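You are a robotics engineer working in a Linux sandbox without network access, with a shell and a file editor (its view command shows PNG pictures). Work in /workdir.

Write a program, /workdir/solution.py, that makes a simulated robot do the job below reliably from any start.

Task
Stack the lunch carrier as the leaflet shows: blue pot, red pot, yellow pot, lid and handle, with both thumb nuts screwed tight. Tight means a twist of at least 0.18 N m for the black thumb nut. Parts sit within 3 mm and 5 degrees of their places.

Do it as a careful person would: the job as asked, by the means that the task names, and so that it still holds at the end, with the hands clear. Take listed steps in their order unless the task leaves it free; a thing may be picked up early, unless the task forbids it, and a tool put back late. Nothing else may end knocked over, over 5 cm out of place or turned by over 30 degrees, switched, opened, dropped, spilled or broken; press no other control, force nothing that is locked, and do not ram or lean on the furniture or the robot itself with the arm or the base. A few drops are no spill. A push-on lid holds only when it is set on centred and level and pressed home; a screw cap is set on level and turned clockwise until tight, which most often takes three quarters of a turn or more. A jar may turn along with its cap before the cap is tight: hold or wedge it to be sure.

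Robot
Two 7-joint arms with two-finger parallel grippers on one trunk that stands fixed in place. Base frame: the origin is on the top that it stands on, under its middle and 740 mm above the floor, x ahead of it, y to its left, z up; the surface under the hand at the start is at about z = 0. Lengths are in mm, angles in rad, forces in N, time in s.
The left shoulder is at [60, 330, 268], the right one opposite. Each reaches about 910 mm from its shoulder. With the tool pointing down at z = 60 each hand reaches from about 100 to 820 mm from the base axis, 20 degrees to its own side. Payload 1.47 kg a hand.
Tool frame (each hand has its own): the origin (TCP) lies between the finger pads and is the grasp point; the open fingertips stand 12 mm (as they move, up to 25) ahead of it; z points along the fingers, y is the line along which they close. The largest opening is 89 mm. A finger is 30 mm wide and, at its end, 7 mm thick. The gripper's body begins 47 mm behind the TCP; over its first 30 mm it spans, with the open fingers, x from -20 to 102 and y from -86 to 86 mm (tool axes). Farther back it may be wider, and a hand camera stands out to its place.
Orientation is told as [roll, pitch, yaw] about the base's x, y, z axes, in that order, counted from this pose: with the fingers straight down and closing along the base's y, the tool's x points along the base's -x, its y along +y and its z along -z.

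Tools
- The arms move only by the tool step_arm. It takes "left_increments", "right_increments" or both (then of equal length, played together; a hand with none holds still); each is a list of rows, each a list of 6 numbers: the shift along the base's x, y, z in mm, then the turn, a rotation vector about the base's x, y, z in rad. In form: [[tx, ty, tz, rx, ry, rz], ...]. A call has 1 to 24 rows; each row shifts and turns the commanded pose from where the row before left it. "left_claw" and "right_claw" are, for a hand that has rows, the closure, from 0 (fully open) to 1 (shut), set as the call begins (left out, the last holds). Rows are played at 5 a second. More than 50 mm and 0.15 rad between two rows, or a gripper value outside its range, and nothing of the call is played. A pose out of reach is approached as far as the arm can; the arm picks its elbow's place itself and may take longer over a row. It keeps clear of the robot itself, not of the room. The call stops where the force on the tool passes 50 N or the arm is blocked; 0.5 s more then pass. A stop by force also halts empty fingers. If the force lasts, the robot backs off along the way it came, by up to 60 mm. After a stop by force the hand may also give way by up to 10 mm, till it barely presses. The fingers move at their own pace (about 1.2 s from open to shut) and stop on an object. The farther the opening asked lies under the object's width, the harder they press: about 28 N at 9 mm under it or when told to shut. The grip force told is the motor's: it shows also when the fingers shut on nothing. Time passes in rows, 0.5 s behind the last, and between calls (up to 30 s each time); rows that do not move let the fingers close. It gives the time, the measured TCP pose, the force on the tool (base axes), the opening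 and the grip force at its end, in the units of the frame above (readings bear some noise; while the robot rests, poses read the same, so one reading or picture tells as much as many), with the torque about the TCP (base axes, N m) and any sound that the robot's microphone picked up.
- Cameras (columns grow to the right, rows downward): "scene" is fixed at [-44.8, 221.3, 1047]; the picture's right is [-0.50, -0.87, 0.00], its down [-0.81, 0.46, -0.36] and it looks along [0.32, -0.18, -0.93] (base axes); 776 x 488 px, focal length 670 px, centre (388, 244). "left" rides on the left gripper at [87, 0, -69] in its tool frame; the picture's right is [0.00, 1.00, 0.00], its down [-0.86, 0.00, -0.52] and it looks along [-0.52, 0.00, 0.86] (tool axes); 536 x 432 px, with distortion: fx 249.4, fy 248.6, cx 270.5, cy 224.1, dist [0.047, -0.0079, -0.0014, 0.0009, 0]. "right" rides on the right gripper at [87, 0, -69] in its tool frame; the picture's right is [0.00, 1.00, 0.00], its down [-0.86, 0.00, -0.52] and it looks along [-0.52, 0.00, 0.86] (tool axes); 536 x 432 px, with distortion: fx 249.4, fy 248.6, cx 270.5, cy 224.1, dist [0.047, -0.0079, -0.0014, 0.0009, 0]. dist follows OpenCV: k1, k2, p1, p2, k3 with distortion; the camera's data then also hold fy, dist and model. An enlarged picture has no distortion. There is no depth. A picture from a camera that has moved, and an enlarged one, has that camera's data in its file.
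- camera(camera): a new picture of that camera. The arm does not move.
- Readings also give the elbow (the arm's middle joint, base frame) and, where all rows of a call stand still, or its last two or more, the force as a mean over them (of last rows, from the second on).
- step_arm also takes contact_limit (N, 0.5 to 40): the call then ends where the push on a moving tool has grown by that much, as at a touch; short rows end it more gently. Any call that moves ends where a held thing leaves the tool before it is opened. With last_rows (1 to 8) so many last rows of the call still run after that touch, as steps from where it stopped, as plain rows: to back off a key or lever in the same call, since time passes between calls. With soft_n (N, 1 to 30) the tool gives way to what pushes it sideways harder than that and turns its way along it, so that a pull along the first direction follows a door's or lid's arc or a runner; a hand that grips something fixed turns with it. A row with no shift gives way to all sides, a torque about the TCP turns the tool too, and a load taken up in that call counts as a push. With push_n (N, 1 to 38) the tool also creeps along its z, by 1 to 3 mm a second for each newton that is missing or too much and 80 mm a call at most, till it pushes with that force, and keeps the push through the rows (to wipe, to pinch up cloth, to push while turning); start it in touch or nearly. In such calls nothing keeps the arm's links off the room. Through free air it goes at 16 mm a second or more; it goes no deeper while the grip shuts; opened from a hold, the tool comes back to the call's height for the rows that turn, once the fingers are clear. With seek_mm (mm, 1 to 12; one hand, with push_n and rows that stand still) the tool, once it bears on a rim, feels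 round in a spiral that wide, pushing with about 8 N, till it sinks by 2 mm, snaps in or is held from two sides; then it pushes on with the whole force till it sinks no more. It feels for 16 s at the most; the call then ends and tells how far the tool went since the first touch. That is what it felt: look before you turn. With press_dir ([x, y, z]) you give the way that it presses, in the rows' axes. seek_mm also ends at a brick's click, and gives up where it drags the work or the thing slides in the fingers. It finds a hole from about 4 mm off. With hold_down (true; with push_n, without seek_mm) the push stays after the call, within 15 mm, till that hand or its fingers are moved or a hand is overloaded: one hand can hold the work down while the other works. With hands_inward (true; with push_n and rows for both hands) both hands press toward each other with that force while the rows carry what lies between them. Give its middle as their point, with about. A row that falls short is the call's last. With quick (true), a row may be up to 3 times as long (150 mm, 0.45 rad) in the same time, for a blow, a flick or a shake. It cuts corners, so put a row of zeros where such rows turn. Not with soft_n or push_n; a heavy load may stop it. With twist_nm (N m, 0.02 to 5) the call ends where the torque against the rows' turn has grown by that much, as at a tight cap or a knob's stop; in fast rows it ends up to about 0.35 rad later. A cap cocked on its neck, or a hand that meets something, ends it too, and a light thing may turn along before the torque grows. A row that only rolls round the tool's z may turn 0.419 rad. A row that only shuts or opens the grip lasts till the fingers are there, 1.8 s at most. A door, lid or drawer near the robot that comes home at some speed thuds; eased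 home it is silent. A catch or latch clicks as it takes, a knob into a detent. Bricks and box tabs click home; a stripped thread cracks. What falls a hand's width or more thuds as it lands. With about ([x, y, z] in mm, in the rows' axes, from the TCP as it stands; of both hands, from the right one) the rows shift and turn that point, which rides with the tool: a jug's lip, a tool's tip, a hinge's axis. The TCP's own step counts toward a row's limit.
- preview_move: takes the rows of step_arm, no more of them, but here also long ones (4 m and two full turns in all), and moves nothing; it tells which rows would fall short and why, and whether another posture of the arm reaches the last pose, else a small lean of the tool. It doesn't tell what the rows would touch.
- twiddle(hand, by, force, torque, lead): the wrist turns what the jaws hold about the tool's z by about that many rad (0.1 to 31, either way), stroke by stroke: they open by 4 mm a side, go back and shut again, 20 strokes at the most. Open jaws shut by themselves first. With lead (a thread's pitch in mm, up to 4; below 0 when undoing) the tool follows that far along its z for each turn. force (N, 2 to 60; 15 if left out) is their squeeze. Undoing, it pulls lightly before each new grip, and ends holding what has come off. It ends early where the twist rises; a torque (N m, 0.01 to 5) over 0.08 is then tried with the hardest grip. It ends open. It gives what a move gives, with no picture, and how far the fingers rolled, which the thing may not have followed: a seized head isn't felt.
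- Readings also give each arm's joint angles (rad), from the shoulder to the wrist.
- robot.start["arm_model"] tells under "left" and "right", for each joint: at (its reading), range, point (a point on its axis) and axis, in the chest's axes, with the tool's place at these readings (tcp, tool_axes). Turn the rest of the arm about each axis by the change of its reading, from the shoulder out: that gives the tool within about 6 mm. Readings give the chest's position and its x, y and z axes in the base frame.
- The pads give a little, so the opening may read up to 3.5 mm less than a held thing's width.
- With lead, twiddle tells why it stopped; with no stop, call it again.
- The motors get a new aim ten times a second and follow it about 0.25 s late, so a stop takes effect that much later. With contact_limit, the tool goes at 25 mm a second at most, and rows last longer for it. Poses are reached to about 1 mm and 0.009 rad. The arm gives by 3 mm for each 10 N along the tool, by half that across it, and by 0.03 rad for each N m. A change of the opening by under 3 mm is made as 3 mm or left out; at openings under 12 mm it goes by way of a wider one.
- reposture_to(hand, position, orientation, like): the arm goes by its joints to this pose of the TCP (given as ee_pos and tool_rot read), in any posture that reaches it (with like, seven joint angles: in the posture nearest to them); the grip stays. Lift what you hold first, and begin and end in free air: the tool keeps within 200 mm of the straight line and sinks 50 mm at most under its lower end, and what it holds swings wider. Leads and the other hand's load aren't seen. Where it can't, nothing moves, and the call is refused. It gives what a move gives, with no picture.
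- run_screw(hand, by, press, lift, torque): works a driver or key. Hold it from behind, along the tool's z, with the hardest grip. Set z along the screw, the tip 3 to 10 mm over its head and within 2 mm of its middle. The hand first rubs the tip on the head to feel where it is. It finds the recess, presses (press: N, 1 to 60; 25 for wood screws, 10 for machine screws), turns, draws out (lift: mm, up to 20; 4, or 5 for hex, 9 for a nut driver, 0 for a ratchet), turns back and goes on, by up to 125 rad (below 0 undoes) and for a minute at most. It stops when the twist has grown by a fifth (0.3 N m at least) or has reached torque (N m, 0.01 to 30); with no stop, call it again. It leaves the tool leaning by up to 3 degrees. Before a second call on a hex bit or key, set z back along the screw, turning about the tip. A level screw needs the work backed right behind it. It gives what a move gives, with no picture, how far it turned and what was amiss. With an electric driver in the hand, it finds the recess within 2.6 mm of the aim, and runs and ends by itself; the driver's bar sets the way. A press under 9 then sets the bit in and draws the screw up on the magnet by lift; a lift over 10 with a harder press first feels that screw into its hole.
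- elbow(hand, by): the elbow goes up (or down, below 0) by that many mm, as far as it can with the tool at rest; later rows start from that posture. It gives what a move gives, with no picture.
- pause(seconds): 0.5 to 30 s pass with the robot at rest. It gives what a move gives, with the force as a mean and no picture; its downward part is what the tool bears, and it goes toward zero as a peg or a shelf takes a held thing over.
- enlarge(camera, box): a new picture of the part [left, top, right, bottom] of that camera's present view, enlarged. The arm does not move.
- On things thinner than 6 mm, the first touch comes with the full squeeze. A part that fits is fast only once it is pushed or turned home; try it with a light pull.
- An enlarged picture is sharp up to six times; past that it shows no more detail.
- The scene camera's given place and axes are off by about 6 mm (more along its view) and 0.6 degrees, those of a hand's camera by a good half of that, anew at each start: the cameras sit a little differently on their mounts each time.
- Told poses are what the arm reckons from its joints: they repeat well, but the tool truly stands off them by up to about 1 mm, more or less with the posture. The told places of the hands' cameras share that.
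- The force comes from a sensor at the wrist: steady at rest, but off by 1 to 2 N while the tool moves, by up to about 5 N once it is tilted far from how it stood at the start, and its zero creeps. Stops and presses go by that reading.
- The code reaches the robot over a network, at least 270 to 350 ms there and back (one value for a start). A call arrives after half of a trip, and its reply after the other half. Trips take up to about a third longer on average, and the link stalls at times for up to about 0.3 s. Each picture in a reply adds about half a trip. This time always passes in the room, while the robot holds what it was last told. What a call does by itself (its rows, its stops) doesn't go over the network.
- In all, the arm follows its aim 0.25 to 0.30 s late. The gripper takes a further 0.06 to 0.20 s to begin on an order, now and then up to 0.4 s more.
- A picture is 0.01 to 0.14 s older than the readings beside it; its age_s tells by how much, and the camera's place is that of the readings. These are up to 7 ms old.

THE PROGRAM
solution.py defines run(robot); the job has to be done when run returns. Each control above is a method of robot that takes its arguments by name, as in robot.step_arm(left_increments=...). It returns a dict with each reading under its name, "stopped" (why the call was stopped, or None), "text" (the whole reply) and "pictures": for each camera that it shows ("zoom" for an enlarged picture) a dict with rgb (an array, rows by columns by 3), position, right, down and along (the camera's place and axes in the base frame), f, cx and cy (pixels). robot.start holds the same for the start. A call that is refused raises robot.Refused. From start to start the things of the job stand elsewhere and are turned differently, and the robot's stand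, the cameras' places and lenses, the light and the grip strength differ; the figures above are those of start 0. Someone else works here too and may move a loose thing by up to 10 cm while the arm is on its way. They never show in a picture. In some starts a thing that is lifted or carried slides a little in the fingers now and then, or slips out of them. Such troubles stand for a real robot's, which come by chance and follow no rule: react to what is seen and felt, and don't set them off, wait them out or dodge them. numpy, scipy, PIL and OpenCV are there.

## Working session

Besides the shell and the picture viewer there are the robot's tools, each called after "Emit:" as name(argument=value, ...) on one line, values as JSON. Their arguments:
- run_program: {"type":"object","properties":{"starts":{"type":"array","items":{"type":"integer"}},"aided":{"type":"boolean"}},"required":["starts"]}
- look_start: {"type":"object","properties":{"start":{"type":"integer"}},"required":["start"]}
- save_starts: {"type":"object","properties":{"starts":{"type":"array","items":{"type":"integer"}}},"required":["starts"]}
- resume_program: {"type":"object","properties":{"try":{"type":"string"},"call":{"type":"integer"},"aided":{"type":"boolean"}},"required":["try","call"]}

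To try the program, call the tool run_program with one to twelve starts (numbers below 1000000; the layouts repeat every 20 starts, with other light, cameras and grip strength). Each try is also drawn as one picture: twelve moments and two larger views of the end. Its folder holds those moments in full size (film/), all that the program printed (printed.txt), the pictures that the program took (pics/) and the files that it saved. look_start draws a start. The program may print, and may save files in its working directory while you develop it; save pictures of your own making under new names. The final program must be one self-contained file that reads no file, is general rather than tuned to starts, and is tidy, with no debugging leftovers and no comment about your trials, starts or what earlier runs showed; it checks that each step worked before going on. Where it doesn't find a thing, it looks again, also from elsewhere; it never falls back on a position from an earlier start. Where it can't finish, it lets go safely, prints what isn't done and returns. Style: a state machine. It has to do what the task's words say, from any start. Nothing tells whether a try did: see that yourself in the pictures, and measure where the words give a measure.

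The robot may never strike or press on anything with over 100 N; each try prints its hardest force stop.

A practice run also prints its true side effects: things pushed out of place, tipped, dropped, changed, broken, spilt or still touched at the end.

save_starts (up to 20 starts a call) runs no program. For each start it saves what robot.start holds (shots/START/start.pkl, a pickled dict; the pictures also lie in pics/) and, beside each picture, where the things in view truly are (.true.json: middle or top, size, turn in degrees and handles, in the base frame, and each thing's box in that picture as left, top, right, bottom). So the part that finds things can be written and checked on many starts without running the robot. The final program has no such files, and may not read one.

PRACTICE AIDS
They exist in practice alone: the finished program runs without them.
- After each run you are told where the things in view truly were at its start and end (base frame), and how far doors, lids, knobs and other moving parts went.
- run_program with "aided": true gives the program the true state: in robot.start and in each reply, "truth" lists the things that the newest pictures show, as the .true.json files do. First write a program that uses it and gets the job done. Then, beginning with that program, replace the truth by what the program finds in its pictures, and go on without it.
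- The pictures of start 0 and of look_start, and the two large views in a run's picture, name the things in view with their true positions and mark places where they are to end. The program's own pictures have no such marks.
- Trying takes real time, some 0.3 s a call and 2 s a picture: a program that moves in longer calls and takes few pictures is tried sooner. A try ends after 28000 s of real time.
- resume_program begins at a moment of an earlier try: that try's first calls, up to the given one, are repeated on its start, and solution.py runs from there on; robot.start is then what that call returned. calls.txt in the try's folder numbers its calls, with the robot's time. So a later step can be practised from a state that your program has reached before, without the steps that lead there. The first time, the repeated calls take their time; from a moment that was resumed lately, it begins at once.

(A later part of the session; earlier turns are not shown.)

View /workdir/runs/002_start1/pics/000_scene.png

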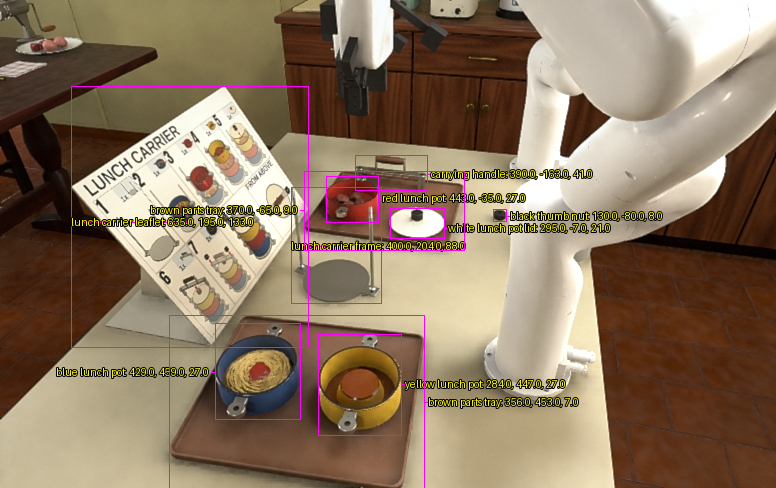

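```bash
cd /workdir; mkdir -p dev tmp; cat > dev/montage.py <<'E'
import pickle, numpy as np, cv2, json
for part in range(3):
    ims=[]
    for i in range(part*8,min(20,part*8+8)):
        s=pickle.load(open(f'shots/{i}/start.pkl','rb'))
        im=s['pictures']['scene']['rgb'][:,:,::-1].copy()
        cv2.putText(im,str(i),(10,30),0,1,(0,255,0),2)
        ims.append(cv2.resize(im,(776,488)))
    while len(ims)%2: ims.append(ims[-1]*0)
    cv2.imwrite(f'tmp/m{part}.png',np.vstack([np.hstack(ims[j:j+2]) for j in range(0,len(ims),2)]))
for i in range(20):
    s=pickle.load(open(f'shots/{i}/start.pkl','rb'))
    th={}
    p=s['pictures']['scene']
    print('---',i,'cam',p['position'],p['f'],p['rgb'].shape,'L',s['left_ee_pos'],s['left_tool_rot'],'R',s['right_ee_pos'],s['right_tool_rot'],'chest',s['chest position'], 'sh',s['arm_model']['left']['point'][0],s['arm_model']['right']['point'][0], s['pictures']['left']['f'],s['pictures']['left']['rgb'].shape)
    for c in ('scene','left','right'):
        for t in json.load(open(f'shots/{i}/pics/000_{c}.true.json'))['things']:
            th[(t['name'],tuple(t['centre']))]=t
    for k,t in sorted(th.items()): print('   ',t['name'],t['centre'],t['size'],t['yaw'],t['tilt'],t['foot_top_z'])
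E
python3 dev/montage.py
```

```text
--- 0 cam [ -44.8  221.3 1047. ] 670.4 (488, 776, 3) L [418.0, 197.4, 279.4] [-0.002, 0.0, 0.0] R [378.0, -102.4, 353.1] [0.0, 0.0, 0.0] chest [0.0, -0.1, 267.9] sh [60.0, 330.0, 0.0] [60.0, -330.0, 0.0] 249.4 (432, 536, 3)
    black thumb nut [185.0, -162.0, 8.0] [28.0, 28.0, 15.0] -170.0 0 [0.0, 15.0]
    black thumb nut [290.0, -126.0, 13.0] [28.0, 28.0, 15.0] 79.0 0 [5.0, 20.0]
    blue lunch pot [421.0, 484.0, 27.0] [170.0, 112.0, 44.0] -82.0 0 [5.0, 49.0]
    brown parts tray [349.0, 474.0, 7.0] [260.0, 300.0, 13.0] -82.0 0 [0.0, 13.0]
    brown parts tray [355.0, -87.0, 9.0] [260.0, 300.0, 17.0] -91.0 0 [0.0, 17.0]
    carrying handle [372.0, -186.0, 41.0] [171.0, 23.0, 72.0] -1.0 0 [5.0, 77.0]
    lunch carrier frame [363.0, 185.0, 88.0] [168.0, 120.0, 176.0] -141.0 0 [0.0, 177.0]
    lunch carrier leaflet [635.0, 192.0, 133.0] [420.0, 193.0, 265.0] -91.0 0 [0.0, 265.0]
    red lunch pot [428.0, -59.0, 27.0] [170.0, 112.0, 44.0] -91.0 0 [5.0, 49.0]
    white lunch pot lid [281.0, -27.0, 21.0] [112.0, 112.0, 32.0] -91.0 0 [5.0, 37.0]
    yellow lunch pot [276.0, 464.0, 27.0] [170.0, 112.0, 44.0] -82.0 0 [5.0, 49.0]
--- 1 cam [130.1 909.  611.3] 533.4 (488, 776, 3) L [332.6, 206.8, 353.1] [0.0, 0.0, 0.0] R [450.4, -104.7, 260.4] [0.0, 0.0, 0.0] chest [0.2, 0.1, 268.2] sh [60.0, 330.0, 0.0] [60.0, -330.0, 0.0] 249.4 (432, 536, 3)
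    black thumb nut [130.0, -80.0, 8.0] [28.0, 28.0, 15.0] 19.0 0 [0.0, 15.0]
    black thumb nut [344.0, -213.0, 8.0] [28.0, 28.0, 15.0] -23.0 0 [0.0, 15.0]
    blue lunch pot [429.0, 459.0, 27.0] [170.0, 112.0, 44.0] -85.0 0 [5.0, 49.0]
    brown parts tray [356.0, 453.0, 7.0] [260.0, 300.0, 13.0] -85.0 0 [0.0, 13.0]
    brown parts tray [370.0, -65.0, 9.0] [260.0, 300.0, 17.0] -90.0 0 [0.0, 17.0]
    carrying handle [390.0, -163.0, 41.0] [171.0, 23.0, 72.0] 0.0 0 [5.0, 77.0]
    lunch carrier frame [400.0, 204.0, 88.0] [168.0, 120.0, 176.0] 168.0 0 [0.0, 177.0]
    lunch carrier leaflet [635.0, 195.0, 133.0] [420.0, 193.0, 265.0] -90.0 0 [0.0, 265.0]
    red lunch pot [443.0, -35.0, 27.0] [170.0, 112.0, 44.0] -90.0 0 [5.0, 49.0]
    white lunch pot lid [295.0, -7.0, 21.0] [112.0, 112.0, 32.0] -90.0 0 [5.0, 37.0]
    yellow lunch pot [284.0, 447.0, 27.0] [170.0, 112.0, 44.0] -85.0 0 [5.0, 49.0]
--- 2 cam [ -70.2 -240.3  880.1] 527.3 (488, 776, 3) L [415.4, 204.7, 311.9] [0.0, 0.0, 0.0] R [365.7, -140.1, 350.4] [0.0, -0.003, -0.002] chest [-0.1, -0.0, 268.0] sh [60.0, 330.0, 0.0] [60.0, -330.0, 0.0] 249.4 (432, 536, 3)
    black thumb nut [166.0, -167.0, 8.0] [28.0, 28.0, 15.0] -80.0 0 [0.0, 15.0]
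    black thumb nut [258.0, -157.0, 13.0] [28.0, 28.0, 15.0] 118.0 0 [5.0, 20.0]
    blue lunch pot [435.0, 464.0, 27.0] [170.0, 112.0, 44.0] -94.0 0 [5.0, 49.0]
    brown parts tray [362.0, 469.0, 7.0] [260.0, 300.0, 13.0] -94.0 0 [0.0, 13.0]
    brown parts tray [370.0, -65.0, 9.0] [260.0, 300.0, 17.0] -90.0 0 [0.0, 17.0]
    carrying handle [390.0, -163.0, 41.0] [171.0, 23.0, 72.0] 0.0 0 [5.0, 77.0]
    lunch carrier frame [385.0, 207.0, 88.0] [168.0, 120.0, 176.0] -66.0 0 [0.0, 177.0]
    lunch carrier leaflet [635.0, 195.0, 133.0] [420.0, 193.0, 265.0] -90.0 0 [0.0, 265.0]
    red lunch pot [443.0, -35.0, 27.0] [170.0, 112.0, 44.0] -90.0 0 [5.0, 49.0]
    white lunch pot lid [295.0, -7.0, 21.0] [112.0, 112.0, 32.0] -90.0 0 [5.0, 37.0]
    yellow lunch pot [289.0, 474.0, 27.0] [170.0, 112.0, 44.0] -94.0 0 [5.0, 49.0]
--- 3 cam [ 98.7 787.9 752. ] 657.0 (488, 776, 3) L [373.5, 117.2, 338.2] [0.0, 0.0, 0.0] R [382.0, -260.4, 310.8] [0.001, -0.002, 0.0] chest [-0.0, -0.0, 267.9] sh [60.0, 330.0, 0.0] [60.0, -330.0, 0.0] 249.4 (432, 536, 3)
    black thumb nut [124.0, -175.0, 8.0] [28.0, 28.0, 15.0] 169.0 0 [0.0, 15.0]
    black thumb nut [296.0, -196.0, 13.0] [28.0, 28.0, 15.0] -172.0 0 [5.0, 20.0]
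    blue lunch pot [430.0, 355.0, 27.0] [170.0, 112.0, 44.0] -91.0 0 [5.0, 49.0]
    brown parts tray [357.0, 356.0, 7.0] [260.0, 300.0, 13.0] -91.0 0 [0.0, 13.0]
    brown parts tray [367.0, -163.0, 9.0] [260.0, 300.0, 17.0] -88.0 0 [0.0, 17.0]
    carrying handle [391.0, -260.0, 41.0] [171.0, 23.0, 72.0] 2.0 0 [5.0, 77.0]
    lunch carrier frame [379.0, 109.0, 88.0] [168.0, 120.0, 176.0] -101.0 0 [0.0, 177.0]
    lunch carrier leaflet [635.0, 95.0, 133.0] [420.0, 193.0, 265.0] -90.0 0 [0.0, 265.0]
    red lunch pot [438.0, -130.0, 27.0] [170.0, 112.0, 44.0] -88.0 0 [5.0, 49.0]
    white lunch pot lid [289.0, -108.0, 21.0] [112.0, 112.0, 32.0] -88.0 0 [5.0, 37.0]
    yellow lunch pot [284.0, 357.0, 27.0] [170.0, 112.0, 44.0] -91.0 0 [5.0, 49.0]
--- 4 cam [-48.6 801.  660.5] 625.7 (488, 776, 3) L [360.1, 154.6, 336.3] [0.0, 0.0, 0.0] R [360.1, -153.9, 329.1] [0.0, 0.0, 0.0] chest [0.0, -0.0, 268.0] sh [60.0, 330.0, 0.0] [60.0, -330.0, 0.0] 249.4 (432, 536, 3)
    black thumb nut [196.0, -211.0, 8.0] [28.0, 28.0, 15.0] -134.0 0 [0.0, 15.0]
    black thumb nut [285.0, -199.0, 13.0] [28.0, 28.0, 15.0] -85.0 0 [5.0, 20.0]
    blue lunch pot [426.0, 410.0, 27.0] [170.0, 112.0, 44.0] -95.0 0 [5.0, 49.0]
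    brown parts tray [354.0, 417.0, 7.0] [260.0, 300.0, 13.0] -95.0 0 [0.0, 13.0]
    brown parts tray [359.0, -135.0, 9.0] [260.0, 300.0, 17.0] -87.0 0 [0.0, 17.0]
    carrying handle [384.0, -232.0, 41.0] [171.0, 23.0, 72.0] 3.0 0 [5.0, 77.0]
    lunch carrier frame [387.0, 158.0, 88.0] [168.0, 120.0, 176.0] 27.0 0 [0.0, 177.0]
    lunch carrier leaflet [632.0, 128.0, 133.0] [420.0, 193.0, 265.0] -90.0 0 [0.0, 265.0]
    red lunch pot [430.0, -101.0, 27.0] [170.0, 112.0, 44.0] -87.0 0 [5.0, 49.0]
    white lunch pot lid [281.0, -81.0, 21.0] [112.0, 112.0, 32.0] -87.0 0 [5.0, 37.0]
    yellow lunch pot [281.0, 423.0, 27.0] [170.0, 112.0, 44.0] -95.0 0 [5.0, 49.0]
--- 5 cam [-119.   178.6 1073.2] 549.2 (488, 776, 3) L [362.1, 148.6, 353.3] [0.0, 0.0, -0.002] R [372.7, -119.9, 329.6] [0.0, 0.0, 0.0] chest [0.1, 0.0, 268.0] sh [60.0, 330.0, 0.0] [60.0, -330.0, 0.0] 249.4 (432, 536, 3)
    black thumb nut [82.0, -115.0, 8.0] [28.0, 28.0, 15.0] 163.0 0 [0.0, 15.0]
    black thumb nut [249.0, -242.0, 13.0] [28.0, 28.0, 15.0] -82.0 0 [5.0, 20.0]
    blue lunch pot [419.0, 404.0, 27.0] [170.0, 112.0, 44.0] -88.0 0 [5.0, 49.0]
    brown parts tray [346.0, 401.0, 7.0] [260.0, 300.0, 13.0] -88.0 0 [0.0, 13.0]
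    brown parts tray [360.0, -124.0, 9.0] [260.0, 300.0, 17.0] -86.0 0 [0.0, 17.0]
    carrying handle [387.0, -220.0, 41.0] [171.0, 23.0, 72.0] 4.0 0 [5.0, 77.0]
    lunch carrier frame [414.0, 177.0, 88.0] [168.0, 120.0, 176.0] 0.0 0 [0.0, 177.0]
    lunch carrier leaflet [634.0, 140.0, 133.0] [420.0, 193.0, 265.0] -90.0 0 [0.0, 265.0]
    red lunch pot [431.0, -89.0, 27.0] [170.0, 112.0, 44.0] -86.0 0 [5.0, 49.0]
    white lunch pot lid [281.0, -71.0, 21.0] [112.0, 112.0, 32.0] -86.0 0 [5.0, 37.0]
    yellow lunch pot [274.0, 456.0, 27.0] [170.0, 112.0, 44.0] 99.0 0 [5.0, 49.0]
--- 6 cam [ 32.  857.7 609.4] 592.9 (488, 776, 3) L [373.2, 118.2, 349.9] [0.0, 0.0, 0.0] R [352.7, -171.3, 344.8] [0.0, 0.002, 0.0] chest [-0.0, 0.1, 267.9] sh [60.0, 330.0, 0.0] [60.0, -330.0, 0.0] 249.4 (432, 536, 3)
    black thumb nut [242.0, -203.0, 13.0] [28.0, 28.0, 15.0] 7.0 0 [5.0, 20.0]
    blue lunch pot [424.0, 376.0, 27.0] [170.0, 112.0, 44.0] -95.0 0 [5.0, 49.0]
    brown parts tray [352.0, 382.0, 7.0] [260.0, 300.0, 13.0] -95.0 0 [0.0, 13.0]
    brown parts tray [370.0, -115.0, 9.0] [260.0, 300.0, 17.0] -90.0 0 [0.0, 17.0]
    carrying handle [390.0, -213.0, 41.0] [171.0, 23.0, 72.0] 0.0 0 [5.0, 77.0]
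    lunch carrier frame [364.0, 128.0, 88.0] [168.0, 120.0, 176.0] 177.0 0 [0.0, 177.0]
    lunch carrier leaflet [635.0, 145.0, 133.0] [420.0, 193.0, 265.0] -90.0 0 [0.0, 265.0]
    red lunch pot [443.0, -85.0, 27.0] [170.0, 112.0, 44.0] -90.0 0 [5.0, 49.0]
    white lunch pot lid [295.0, -57.0, 21.0] [112.0, 112.0, 32.0] -90.0 0 [5.0, 37.0]
    yellow lunch pot [279.0, 388.0, 27.0] [170.0, 112.0, 44.0] -95.0 0 [5.0, 49.0]
--- 7 cam [-27.6 827.5 623.7] 559.0 (488, 776, 3) L [438.6, 148.5, 285.5] [0.0, 0.0, 0.0] R [353.3, -168.6, 334.8] [0.0, 0.002, 0.0] chest [0.1, -0.0, 268.1] sh [60.0, 330.0, 0.0] [60.0, -330.0, 0.0] 249.4 (432, 536, 3)
    black thumb nut [320.0, -155.0, 13.0] [28.0, 28.0, 15.0] -90.0 0 [5.0, 20.0]
    blue lunch pot [415.0, 406.0, 27.0] [170.0, 112.0, 44.0] -87.0 0 [5.0, 49.0]
    brown parts tray [343.0, 402.0, 7.0] [260.0, 300.0, 13.0] -87.0 0 [0.0, 13.0]
    brown parts tray [370.0, -115.0, 9.0] [260.0, 300.0, 17.0] -90.0 0 [0.0, 17.0]
    carrying handle [390.0, -213.0, 41.0] [171.0, 23.0, 72.0] 0.0 0 [5.0, 77.0]
    lunch carrier frame [312.0, 148.0, 88.0] [168.0, 120.0, 176.0] 11.0 0 [0.0, 177.0]
    lunch carrier leaflet [635.0, 145.0, 133.0] [420.0, 193.0, 265.0] -90.0 0 [0.0, 265.0]
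    red lunch pot [443.0, -85.0, 27.0] [170.0, 112.0, 44.0] -90.0 0 [5.0, 49.0]
    white lunch pot lid [295.0, -57.0, 21.0] [112.0, 112.0, 32.0] -90.0 0 [5.0, 37.0]
    yellow lunch pot [270.0, 397.0, 27.0] [170.0, 112.0, 44.0] -87.0 0 [5.0, 49.0]
--- 8 cam [ 74.1 938.7 471.2] 599.2 (488, 776, 3) L [376.4, 108.6, 328.2] [0.0, -0.002, 0.0] R [403.3, -227.8, 324.9] [0.0, 0.0, -0.002] chest [0.1, 0.1, 268.1] sh [60.0, 330.0, 0.0] [60.0, -330.0, 0.0] 249.4 (432, 536, 3)
    black thumb nut [183.0, -218.0, 8.0] [28.0, 28.0, 15.0] 0.0 0 [0.0, 15.0]
    black thumb nut [268.0, -218.0, 13.0] [28.0, 28.0, 15.0] 167.0 0 [5.0, 20.0]
    blue lunch pot [417.0, 368.0, 27.0] [170.0, 112.0, 44.0] -90.0 0 [5.0, 49.0]
    brown parts tray [344.0, 368.0, 7.0] [260.0, 300.0, 13.0] -90.0 0 [0.0, 13.0]
    brown parts tray [373.0, -168.0, 9.0] [260.0, 300.0, 17.0] -90.0 0 [0.0, 17.0]
    carrying handle [393.0, -266.0, 41.0] [171.0, 23.0, 72.0] 0.0 0 [5.0, 77.0]
    lunch carrier frame [350.0, 96.0, 88.0] [168.0, 120.0, 176.0] 22.0 0 [0.0, 177.0]
    lunch carrier leaflet [635.0, 95.0, 133.0] [420.0, 193.0, 265.0] -90.0 0 [0.0, 265.0]
    red lunch pot [446.0, -138.0, 27.0] [170.0, 112.0, 44.0] -90.0 0 [5.0, 49.0]
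    white lunch pot lid [298.0, -110.0, 21.0] [112.0, 112.0, 32.0] -90.0 0 [5.0, 37.0]
    yellow lunch pot [264.0, 409.0, 27.0] [170.0, 112.0, 44.0] -80.0 0 [5.0, 49.0]
--- 9 cam [ -21.9 -761.   387.3] 642.6 (488, 776, 3) L [378.5, 100.1, 336.5] [0.0, 0.0, -0.002] R [354.6, -297.4, 348.7] [0.0, -0.002, 0.0] chest [-0.0, 0.2, 268.2] sh [60.0, 330.0, 0.0] [60.0, -330.0, 0.0] 249.4 (432, 536, 3)
    black thumb nut [189.0, -274.0, 13.0] [28.0, 28.0, 15.0] -116.0 0 [5.0, 20.0]
    blue lunch pot [371.0, 349.0, 27.0] [170.0, 112.0, 44.0] -98.0 0 [5.0, 49.0]
    brown parts tray [299.0, 358.0, 7.0] [260.0, 300.0, 13.0] -98.0 0 [0.0, 13.0]
    brown parts tray [320.0, -165.0, 9.0] [260.0, 300.0, 17.0] -90.0 0 [0.0, 17.0]
    carrying handle [340.0, -263.0, 41.0] [171.0, 23.0, 72.0] 0.0 0 [5.0, 77.0]
    lunch carrier frame [339.0, 104.0, 88.0] [168.0, 120.0, 176.0] -179.0 0 [0.0, 177.0]
    lunch carrier leaflet [585.0, 95.0, 133.0] [420.0, 193.0, 265.0] -90.0 0 [0.0, 265.0]
    red lunch pot [393.0, -135.0, 27.0] [170.0, 112.0, 44.0] -90.0 0 [5.0, 49.0]
    white lunch pot lid [245.0, -107.0, 21.0] [112.0, 112.0, 32.0] -90.0 0 [5.0, 37.0]
    yellow lunch pot [226.0, 368.0, 27.0] [170.0, 112.0, 44.0] -98.0 0 [5.0, 49.0]
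--- 10 cam [-257.  -368.3  682.2] 602.6 (488, 776, 3) L [360.3, 153.3, 331.4] [-0.002, 0.0, 0.0] R [433.0, -163.0, 251.9] [0.0, 0.0, 0.0] chest [-0.1, 0.0, 268.0] sh [60.0, 330.0, 0.0] [60.0, -330.0, 0.0] 249.4 (432, 536, 3)
    black thumb nut [138.0, -172.0, 8.0] [28.0, 28.0, 15.0] 81.0 0 [0.0, 15.0]
    black thumb nut [246.0, -171.0, 13.0] [28.0, 28.0, 15.0] -81.0 0 [5.0, 20.0]
    blue lunch pot [418.0, 430.0, 27.0] [170.0, 112.0, 44.0] -88.0 0 [5.0, 49.0]
    brown parts tray [345.0, 428.0, 7.0] [260.0, 300.0, 13.0] -88.0 0 [0.0, 13.0]
    brown parts tray [370.0, -115.0, 9.0] [260.0, 300.0, 17.0] -90.0 0 [0.0, 17.0]
    carrying handle [390.0, -213.0, 41.0] [171.0, 23.0, 72.0] 0.0 0 [5.0, 77.0]
    lunch carrier frame [319.0, 157.0, 88.0] [168.0, 120.0, 176.0] 97.0 0 [0.0, 177.0]
    lunch carrier leaflet [635.0, 145.0, 133.0] [420.0, 193.0, 265.0] -90.0 0 [0.0, 265.0]
    red lunch pot [443.0, -85.0, 27.0] [170.0, 112.0, 44.0] -90.0 0 [5.0, 49.0]
    white lunch pot lid [295.0, -57.0, 21.0] [112.0, 112.0, 32.0] -90.0 0 [5.0, 37.0]
    yellow lunch pot [272.0, 425.0, 27.0] [170.0, 112.0, 44.0] -88.0 0 [5.0, 49.0]
--- 11 cam [ -53.  -165.  1383.2] 643.0 (488, 776, 3) L [342.5, 189.0, 351.2] [0.0, 0.0, -0.002] R [366.7, -136.9, 334.6] [0.0, 0.0, 0.0] chest [-0.0, -0.1, 268.0] sh [60.0, 330.0, 0.0] [60.0, -330.0, 0.0] 249.4 (432, 536, 3)
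    black thumb nut [61.0, -175.0, 8.0] [28.0, 28.0, 15.0] 160.0 0 [0.0, 15.0]
    black thumb nut [142.0, -134.0, 8.0] [28.0, 28.0, 15.0] -102.0 0 [0.0, 15.0]
    blue lunch pot [423.0, 436.0, 27.0] [170.0, 112.0, 44.0] -85.0 0 [5.0, 49.0]
    brown parts tray [350.0, 430.0, 7.0] [260.0, 300.0, 13.0] -85.0 0 [0.0, 13.0]
    brown parts tray [370.0, -115.0, 9.0] [260.0, 300.0, 17.0] -90.0 0 [0.0, 17.0]
    carrying handle [390.0, -213.0, 41.0] [171.0, 23.0, 72.0] 0.0 0 [5.0, 77.0]
    lunch carrier frame [412.0, 153.0, 88.0] [168.0, 120.0, 176.0] 4.0 0 [0.0, 177.0]
    lunch carrier leaflet [635.0, 145.0, 133.0] [420.0, 193.0, 265.0] -90.0 0 [0.0, 265.0]
    red lunch pot [443.0, -85.0, 27.0] [170.0, 112.0, 44.0] -90.0 0 [5.0, 49.0]
    white lunch pot lid [295.0, -57.0, 21.0] [112.0, 112.0, 32.0] -90.0 0 [5.0, 37.0]
    yellow lunch pot [278.0, 424.0, 27.0] [170.0, 112.0, 44.0] -85.0 0 [5.0, 49.0]
--- 12 cam [-216.4 -308.3  882. ] 481.7 (488, 776, 3) L [431.2, 168.4, 284.6] [0.0, 0.0, 0.0] R [433.0, -163.4, 279.6] [0.0, 0.0, -0.002] chest [0.1, -0.0, 268.2] sh [60.0, 330.0, 0.0] [60.0, -330.0, 0.0] 249.4 (432, 536, 3)
    black thumb nut [73.0, -231.0, 8.0] [28.0, 28.0, 15.0] -66.0 0 [0.0, 15.0]
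    black thumb nut [76.0, -162.0, 8.0] [28.0, 28.0, 15.0] 11.0 0 [0.0, 15.0]
    blue lunch pot [375.0, 406.0, 27.0] [170.0, 112.0, 44.0] -86.0 0 [5.0, 49.0]
    brown parts tray [302.0, 401.0, 7.0] [260.0, 300.0, 13.0] -86.0 0 [0.0, 13.0]
    brown parts tray [320.0, -115.0, 9.0] [260.0, 300.0, 17.0] -90.0 0 [0.0, 17.0]
    carrying handle [340.0, -213.0, 41.0] [171.0, 23.0, 72.0] 0.0 0 [5.0, 77.0]
    lunch carrier frame [337.0, 147.0, 88.0] [168.0, 120.0, 176.0] 35.0 0 [0.0, 177.0]
    lunch carrier leaflet [585.0, 145.0, 133.0] [420.0, 193.0, 265.0] -90.0 0 [0.0, 265.0]
    red lunch pot [393.0, -85.0, 27.0] [170.0, 112.0, 44.0] -90.0 0 [5.0, 49.0]
    white lunch pot lid [245.0, -57.0, 21.0] [112.0, 112.0, 32.0] -90.0 0 [5.0, 37.0]
    yellow lunch pot [229.0, 395.0, 27.0] [170.0, 112.0, 44.0] -86.0 0 [5.0, 49.0]
--- 13 cam [-320.4 -379.   690. ] 569.8 (488, 776, 3) L [435.2, 157.9, 279.6] [0.0, 0.0, 0.0] R [420.7, -192.8, 300.5] [0.002, 0.0, 0.0] chest [0.0, 0.1, 267.9] sh [60.0, 330.0, 0.0] [60.0, -330.0, 0.0] 249.4 (432, 536, 3)
    black thumb nut [77.0, -196.0, 8.0] [28.0, 28.0, 15.0] -135.0 0 [0.0, 15.0]
    black thumb nut [154.0, -154.0, 8.0] [28.0, 28.0, 15.0] -79.0 0 [0.0, 15.0]
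    blue lunch pot [427.0, 403.0, 27.0] [170.0, 112.0, 44.0] -85.0 0 [5.0, 49.0]
    brown parts tray [354.0, 397.0, 7.0] [260.0, 300.0, 13.0] -85.0 0 [0.0, 13.0]
    brown parts tray [370.0, -115.0, 9.0] [260.0, 300.0, 17.0] -90.0 0 [0.0, 17.0]
    carrying handle [390.0, -213.0, 41.0] [171.0, 23.0, 72.0] 0.0 0 [5.0, 77.0]
    lunch carrier frame [351.0, 151.0, 88.0] [168.0, 120.0, 176.0] -6.0 0 [0.0, 177.0]
    lunch carrier leaflet [635.0, 145.0, 133.0] [420.0, 193.0, 265.0] -90.0 0 [0.0, 265.0]
    red lunch pot [443.0, -85.0, 27.0] [170.0, 112.0, 44.0] -90.0 0 [5.0, 49.0]
    white lunch pot lid [295.0, -57.0, 21.0] [112.0, 112.0, 32.0] -90.0 0 [5.0, 37.0]
    yellow lunch pot [281.0, 391.0, 27.0] [170.0, 112.0, 44.0] -85.0 0 [5.0, 49.0]
--- 14 cam [ -41.     3.9 1037. ] 496.1 (488, 776, 3) L [410.9, 213.0, 260.5] [0.0, -0.002, 0.0] R [442.3, -138.2, 272.8] [0.0, 0.0, -0.002] chest [-0.0, -0.0, 268.0] sh [60.0, 330.0, 0.0] [60.0, -330.0, 0.0] 249.4 (432, 536, 3)
    black thumb nut [162.0, -170.0, 8.0] [28.0, 28.0, 15.0] -174.0 0 [0.0, 15.0]
    black thumb nut [315.0, -264.0, 8.0] [28.0, 28.0, 15.0] -157.0 0 [0.0, 15.0]
    blue lunch pot [413.0, 433.0, 27.0] [170.0, 112.0, 44.0] -95.0 0 [5.0, 49.0]
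    brown parts tray [340.0, 439.0, 7.0] [260.0, 300.0, 13.0] -95.0 0 [0.0, 13.0]
    brown parts tray [370.0, -115.0, 9.0] [260.0, 300.0, 17.0] -90.0 0 [0.0, 17.0]
    carrying handle [390.0, -213.0, 41.0] [171.0, 23.0, 72.0] 0.0 0 [5.0, 77.0]
    lunch carrier frame [273.0, 158.0, 88.0] [168.0, 120.0, 176.0] -165.0 0 [0.0, 177.0]
    lunch carrier leaflet [635.0, 145.0, 133.0] [420.0, 193.0, 265.0] -90.0 0 [0.0, 265.0]
    red lunch pot [443.0, -85.0, 27.0] [170.0, 112.0, 44.0] -90.0 0 [5.0, 49.0]
    white lunch pot lid [295.0, -57.0, 21.0] [112.0, 112.0, 32.0] -90.0 0 [5.0, 37.0]
    yellow lunch pot [277.0, 437.0, 27.0] [170.0, 112.0, 44.0] 84.0 0 [5.0, 49.0]
--- 15 cam [ 67.1 925.2 731.4] 560.1 (488, 776, 3) L [354.1, 167.0, 334.6] [0.0, 0.0, 0.0] R [358.6, -157.2, 337.1] [0.0, 0.0, 0.0] chest [0.1, 0.1, 268.1] sh [60.0, 330.0, 0.0] [60.0, -330.0, 0.0] 249.4 (432, 536, 3)
    black thumb nut [179.0, -112.0, 8.0] [28.0, 28.0, 15.0] -168.0 0 [0.0, 15.0]
    black thumb nut [181.0, -230.0, 8.0] [28.0, 28.0, 15.0] -162.0 0 [0.0, 15.0]
    blue lunch pot [431.0, 414.0, 27.0] [170.0, 112.0, 44.0] -94.0 0 [5.0, 49.0]
    brown parts tray [358.0, 419.0, 7.0] [260.0, 300.0, 13.0] -94.0 0 [0.0, 13.0]
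    brown parts tray [370.0, -115.0, 9.0] [260.0, 300.0, 17.0] -90.0 0 [0.0, 17.0]
    carrying handle [390.0, -213.0, 41.0] [171.0, 23.0, 72.0] 0.0 0 [5.0, 77.0]
    lunch carrier frame [421.0, 153.0, 88.0] [168.0, 120.0, 176.0] -53.0 0 [0.0, 177.0]
    lunch carrier leaflet [635.0, 145.0, 133.0] [420.0, 193.0, 265.0] -90.0 0 [0.0, 265.0]
    red lunch pot [443.0, -85.0, 27.0] [170.0, 112.0, 44.0] -90.0 0 [5.0, 49.0]
    white lunch pot lid [295.0, -57.0, 21.0] [112.0, 112.0, 32.0] -90.0 0 [5.0, 37.0]
    yellow lunch pot [275.0, 483.0, 27.0] [170.0, 112.0, 44.0] 112.0 0 [5.0, 49.0]
--- 16 cam [-186.1 -330.1  852.3] 585.5 (488, 776, 3) L [366.3, 139.0, 330.9] [0.0, 0.0, 0.0] R [463.4, -178.5, 267.5] [0.0, 0.0, -0.002] chest [0.0, 0.1, 268.1] sh [60.0, 330.0, 0.0] [60.0, -330.0, 0.0] 249.4 (432, 536, 3)
    black thumb nut [144.0, -112.0, 8.0] [28.0, 28.0, 15.0] 72.0 0 [0.0, 15.0]
    black thumb nut [292.0, -152.0, 13.0] [28.0, 28.0, 15.0] -117.0 0 [5.0, 20.0]
    blue lunch pot [365.0, 440.0, 27.0] [170.0, 112.0, 44.0] -81.0 0 [5.0, 49.0]
    brown parts tray [293.0, 429.0, 7.0] [260.0, 300.0, 13.0] -81.0 0 [0.0, 13.0]
    brown parts tray [320.0, -115.0, 9.0] [260.0, 300.0, 17.0] -90.0 0 [0.0, 17.0]
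    carrying handle [340.0, -213.0, 41.0] [171.0, 23.0, 72.0] 0.0 0 [5.0, 77.0]
    lunch carrier frame [291.0, 117.0, 88.0] [168.0, 120.0, 176.0] 175.0 0 [0.0, 177.0]
    lunch carrier leaflet [584.0, 95.0, 133.0] [420.0, 193.0, 265.0] -90.0 0 [0.0, 265.0]
    red lunch pot [393.0, -85.0, 27.0] [170.0, 112.0, 44.0] -90.0 0 [5.0, 49.0]
    white lunch pot lid [245.0, -57.0, 21.0] [112.0, 112.0, 32.0] -90.0 0 [5.0, 37.0]
    yellow lunch pot [221.0, 418.0, 27.0] [170.0, 112.0, 44.0] -81.0 0 [5.0, 49.0]
--- 17 cam [ 60.9 803.2 777.2] 511.4 (488, 776, 3) L [451.4, 102.7, 254.8] [0.0, 0.0, 0.0] R [344.3, -186.1, 334.4] [0.002, -0.002, 0.0] chest [-0.1, 0.0, 268.0] sh [60.0, 330.0, 0.0] [60.0, -330.0, 0.0] 249.4 (432, 536, 3)
    black thumb nut [192.0, -204.0, 8.0] [28.0, 28.0, 15.0] -25.0 0 [0.0, 15.0]
    black thumb nut [265.0, -250.0, 13.0] [28.0, 28.0, 15.0] 63.0 0 [5.0, 20.0]
    blue lunch pot [415.0, 382.0, 27.0] [170.0, 112.0, 44.0] -91.0 0 [5.0, 49.0]
    brown parts tray [342.0, 384.0, 7.0] [260.0, 300.0, 13.0] -91.0 0 [0.0, 13.0]
    brown parts tray [370.0, -165.0, 9.0] [260.0, 300.0, 17.0] -90.0 0 [0.0, 17.0]
    carrying handle [390.0, -263.0, 41.0] [171.0, 23.0, 72.0] 0.0 0 [5.0, 77.0]
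    lunch carrier frame [406.0, 98.0, 88.0] [168.0, 120.0, 176.0] -132.0 0 [0.0, 177.0]
    lunch carrier leaflet [633.0, 77.0, 133.0] [420.0, 193.0, 265.0] -90.0 0 [0.0, 265.0]
    red lunch pot [443.0, -135.0, 27.0] [170.0, 112.0, 44.0] -90.0 0 [5.0, 49.0]
    white lunch pot lid [295.0, -107.0, 21.0] [112.0, 112.0, 32.0] -90.0 0 [5.0, 37.0]
    yellow lunch pot [255.0, 455.0, 27.0] [170.0, 112.0, 44.0] -4.0 0 [5.0, 49.0]
--- 18 cam [ -94.9 -348.9  802.2] 670.4 (488, 776, 3) L [366.8, 135.6, 306.2] [0.0, 0.0, -0.002] R [422.5, -188.3, 300.1] [0.0, 0.0, 0.0] chest [-0.0, 0.0, 267.8] sh [60.0, 330.0, 0.0] [60.0, -330.0, 0.0] 249.4 (432, 536, 3)
    black thumb nut [266.0, -206.0, 13.0] [28.0, 28.0, 15.0] 33.0 0 [5.0, 20.0]
    black thumb nut [320.0, -155.0, 13.0] [28.0, 28.0, 15.0] -90.0 0 [5.0, 20.0]
    blue lunch pot [415.0, 419.0, 27.0] [170.0, 112.0, 44.0] -90.0 0 [5.0, 49.0]
    brown parts tray [342.0, 419.0, 7.0] [260.0, 300.0, 13.0] -90.0 0 [0.0, 13.0]
    brown parts tray [370.0, -115.0, 9.0] [260.0, 300.0, 17.0] -90.0 0 [0.0, 17.0]
    carrying handle [390.0, -213.0, 41.0] [171.0, 23.0, 72.0] 0.0 0 [5.0, 77.0]
    lunch carrier frame [285.0, 118.0, 88.0] [168.0, 120.0, 176.0] -4.0 0 [0.0, 177.0]
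    lunch carrier leaflet [635.0, 145.0, 133.0] [420.0, 193.0, 265.0] -90.0 0 [0.0, 265.0]
    red lunch pot [443.0, -85.0, 27.0] [170.0, 112.0, 44.0] -90.0 0 [5.0, 49.0]
    white lunch pot lid [295.0, -57.0, 21.0] [112.0, 112.0, 32.0] -90.0 0 [5.0, 37.0]
    yellow lunch pot [269.0, 418.0, 27.0] [170.0, 112.0, 44.0] -90.0 0 [5.0, 49.0]
--- 19 cam [109.8 842.1 647.1] 540.1 (488, 776, 3) L [422.0, 190.4, 292.4] [0.0, 0.0, 0.0] R [437.0, -151.8, 292.8] [0.0, 0.0, 0.0] chest [0.0, 0.0, 268.1] sh [60.0, 330.0, 0.0] [60.0, -330.0, 0.0] 249.4 (432, 536, 3)
    black thumb nut [202.0, -169.0, 8.0] [28.0, 28.0, 15.0] -104.0 0 [0.0, 15.0]
    black thumb nut [348.0, -164.0, 13.0] [28.0, 28.0, 15.0] 47.0 0 [5.0, 20.0]
    blue lunch pot [428.0, 391.0, 27.0] [170.0, 112.0, 44.0] -95.0 0 [5.0, 49.0]
    brown parts tray [356.0, 397.0, 7.0] [260.0, 300.0, 13.0] -95.0 0 [0.0, 13.0]
    brown parts tray [370.0, -115.0, 9.0] [260.0, 300.0, 17.0] -90.0 0 [0.0, 17.0]
    carrying handle [390.0, -213.0, 41.0] [171.0, 23.0, 72.0] 0.0 0 [5.0, 77.0]
    lunch carrier frame [415.0, 151.0, 88.0] [168.0, 120.0, 176.0] 176.0 0 [0.0, 177.0]
    lunch carrier leaflet [635.0, 145.0, 133.0] [420.0, 193.0, 265.0] -90.0 0 [0.0, 265.0]
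    red lunch pot [443.0, -85.0, 27.0] [170.0, 112.0, 44.0] -90.0 0 [5.0, 49.0]
    white lunch pot lid [295.0, -57.0, 21.0] [112.0, 112.0, 32.0] -90.0 0 [5.0, 37.0]
    yellow lunch pot [283.0, 404.0, 27.0] [170.0, 112.0, 44.0] -95.0 0 [5.0, 49.0]
```

View /workdir/tmp/m0.png

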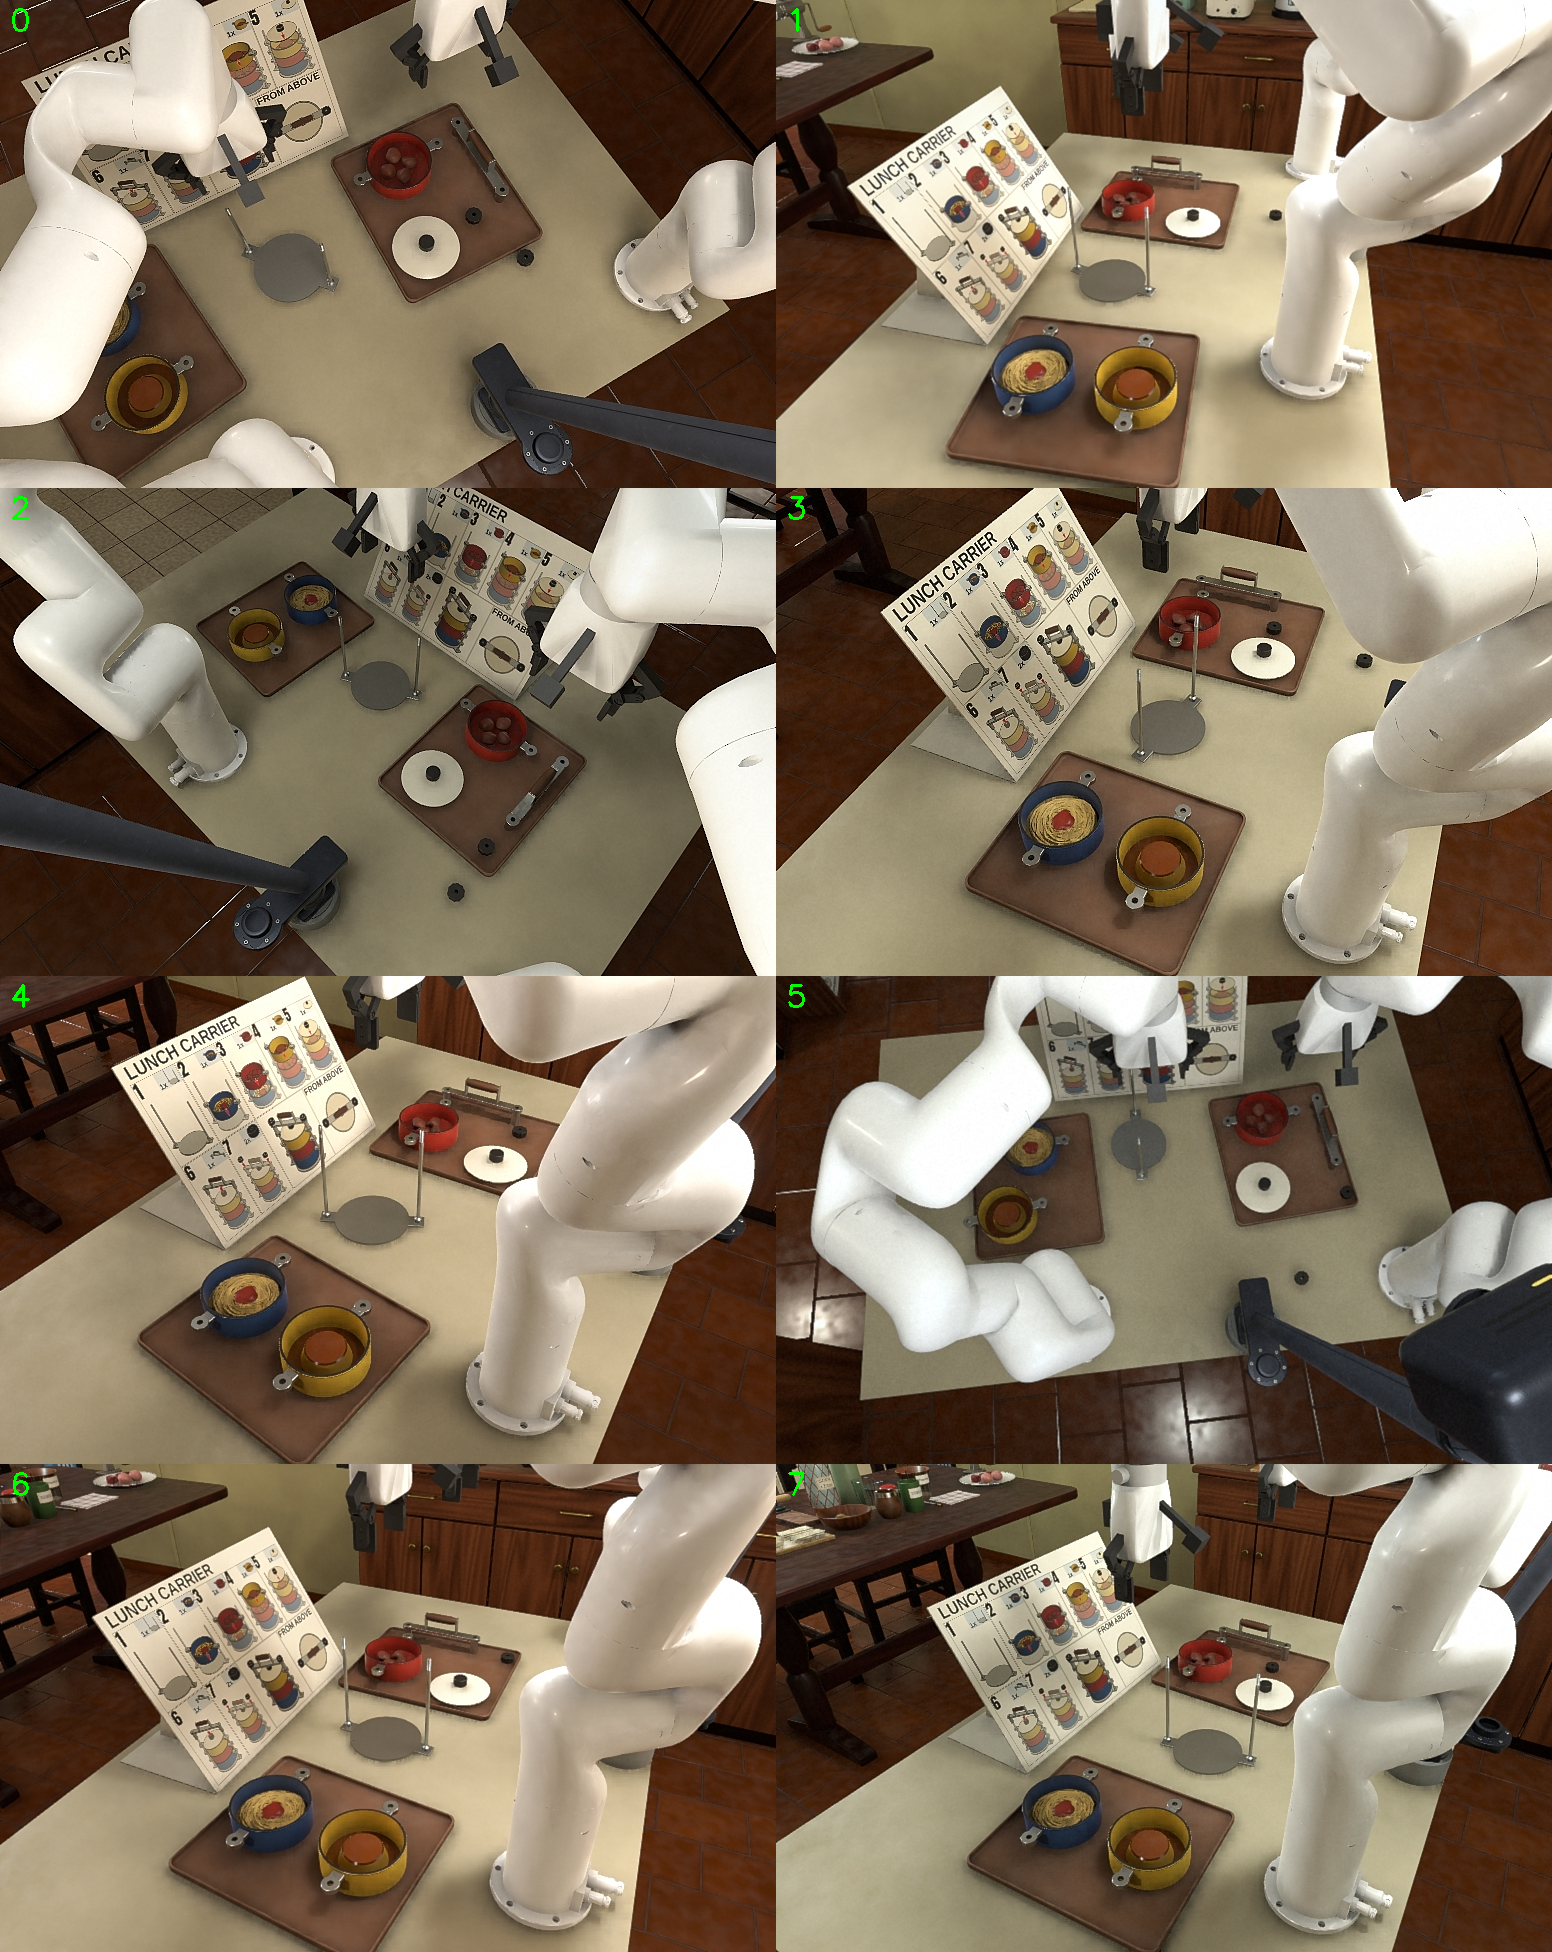

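```bash
cd /workdir; cat > dev/base0.py <<'E'
import numpy as np, cv2, pickle, math
from scipy.spatial.transform import Rotation as Rot
R0=np.diag([-1.,1.,-1.])
def rpy2R(rpy): return Rot.from_euler('xyz',rpy).as_matrix()@R0
class B:
    def __init__(s,robot):
        s.r=robot; s.last=robot.start; s.n=0
        s.cmd={h:(np.array(robot.start[h+'_ee_pos'],float),rpy2R(robot.start[h+'_tool_rot'])) for h in('left','right')}
    def go(s,h,p,rpy,claw=None,step=45,**kw):
        p0,Ra=s.cmd[h]; Rb=rpy2R(rpy); p=np.array(p,float)
        rv=Rot.from_matrix(Rb@Ra.T).as_rotvec()
        n=max(1,math.ceil(np.linalg.norm(p-p0)/step),math.ceil(np.linalg.norm(rv)/0.14))
        rows=[list((p-p0)/n)+list(rv/n)]*n
        for i in range(0,n,24):
            a={h+'_increments':rows[i:i+24]}
            if claw is not None: a[h+'_claw']=claw
            s.last=s.r.step_arm(**a,**kw)
        s.cmd[h]=(p,Rb)
        s.show(h); return s.last
    def show(s,h):
        l=s.last
        print(h,l['t'],l[h+'_ee_pos'],l[h+'_tool_rot'],'F',l[h+'_force'],'T',l[h+'_ft_torque'],'op',l[h+'_opening'],l[h+'_grip_force'],'stop',l['stopped'],list(l.get('pictures',{})))
def thing(rep,name):
    return [t for t in rep['truth'] if name in t['name']]
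def proj(p,X):
    d=np.array(X)-p['position']; z=d@p['along']
    return np.array([p['cx']+p['f']*(d@p['right'])/z,p['cy']+p['f']*(d@p['down'])/z])
E
cat dev/base0.py > solution.py; cat >> solution.py <<'E'
def run(robot):
    b=B(robot)
    print(type(robot.start['truth']), str(robot.start['truth'])[:600])
    T={t['name']:t for t in robot.start['truth']}
    def shot(h,name,X,half):
        r=robot.camera(camera=h); p=r['pictures'][h]
        u=proj(p,X)
        z=robot.enlarge(camera=h,box=[int(max(0,u[0]-half)),int(max(0,u[1]-half*.8)),int(min(536,u[0]+half)),int(min(432,u[1]+half*.8))])
        zz=z['pictures']['zoom']
        print(name,{k:(v if k!='rgb' else v.shape) for k,v in zz.items()})
        cv2.imwrite(f'x_{name}.png',zz['rgb'][:,:,::-1])
        return z
    r=b.go('left',[330,190,380],[0,-0.6,0]); print(r['text'])
    z=shot('left','leaflet',T['lunch carrier leaflet']['centre'],150); print(z['text'])
    b.go('left',[330,190,300],[0,0,0])
    shot('left','frame',T['lunch carrier frame']['centre'],110)
    b.go('left',[300,470,260],[0,0,0])
    for n in('blue','yellow'):
        c=T[n+' lunch pot']['centre']
        b.go('left',[c[0],c[1],130],[0,0,0]); shot('left',n,c,130)
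        b.go('left',[c[0]+90,c[1],170],[0,0.5,0]); shot('left',n+'top',c,130)
        b.go('left',[c[0],c[1],200],[0,0,0])
    for n,k,hf in(('red lunch pot','red',130),('white lunch pot lid','lid',100),('carrying handle','handle',130),('black thumb nut','nut',45)):
        c=T[n]['centre']
        b.go('right',[c[0],c[1],200],[0,0,0])
        b.go('right',[c[0],c[1],130],[0,0,0]); shot('right',k,c,hf)
        if k=='handle':
            b.go('right',[c[0],c[1]-30,140],[0,0,1.5]); shot('right',k+'side',c,hf)
E
```

```text
(no output)
```

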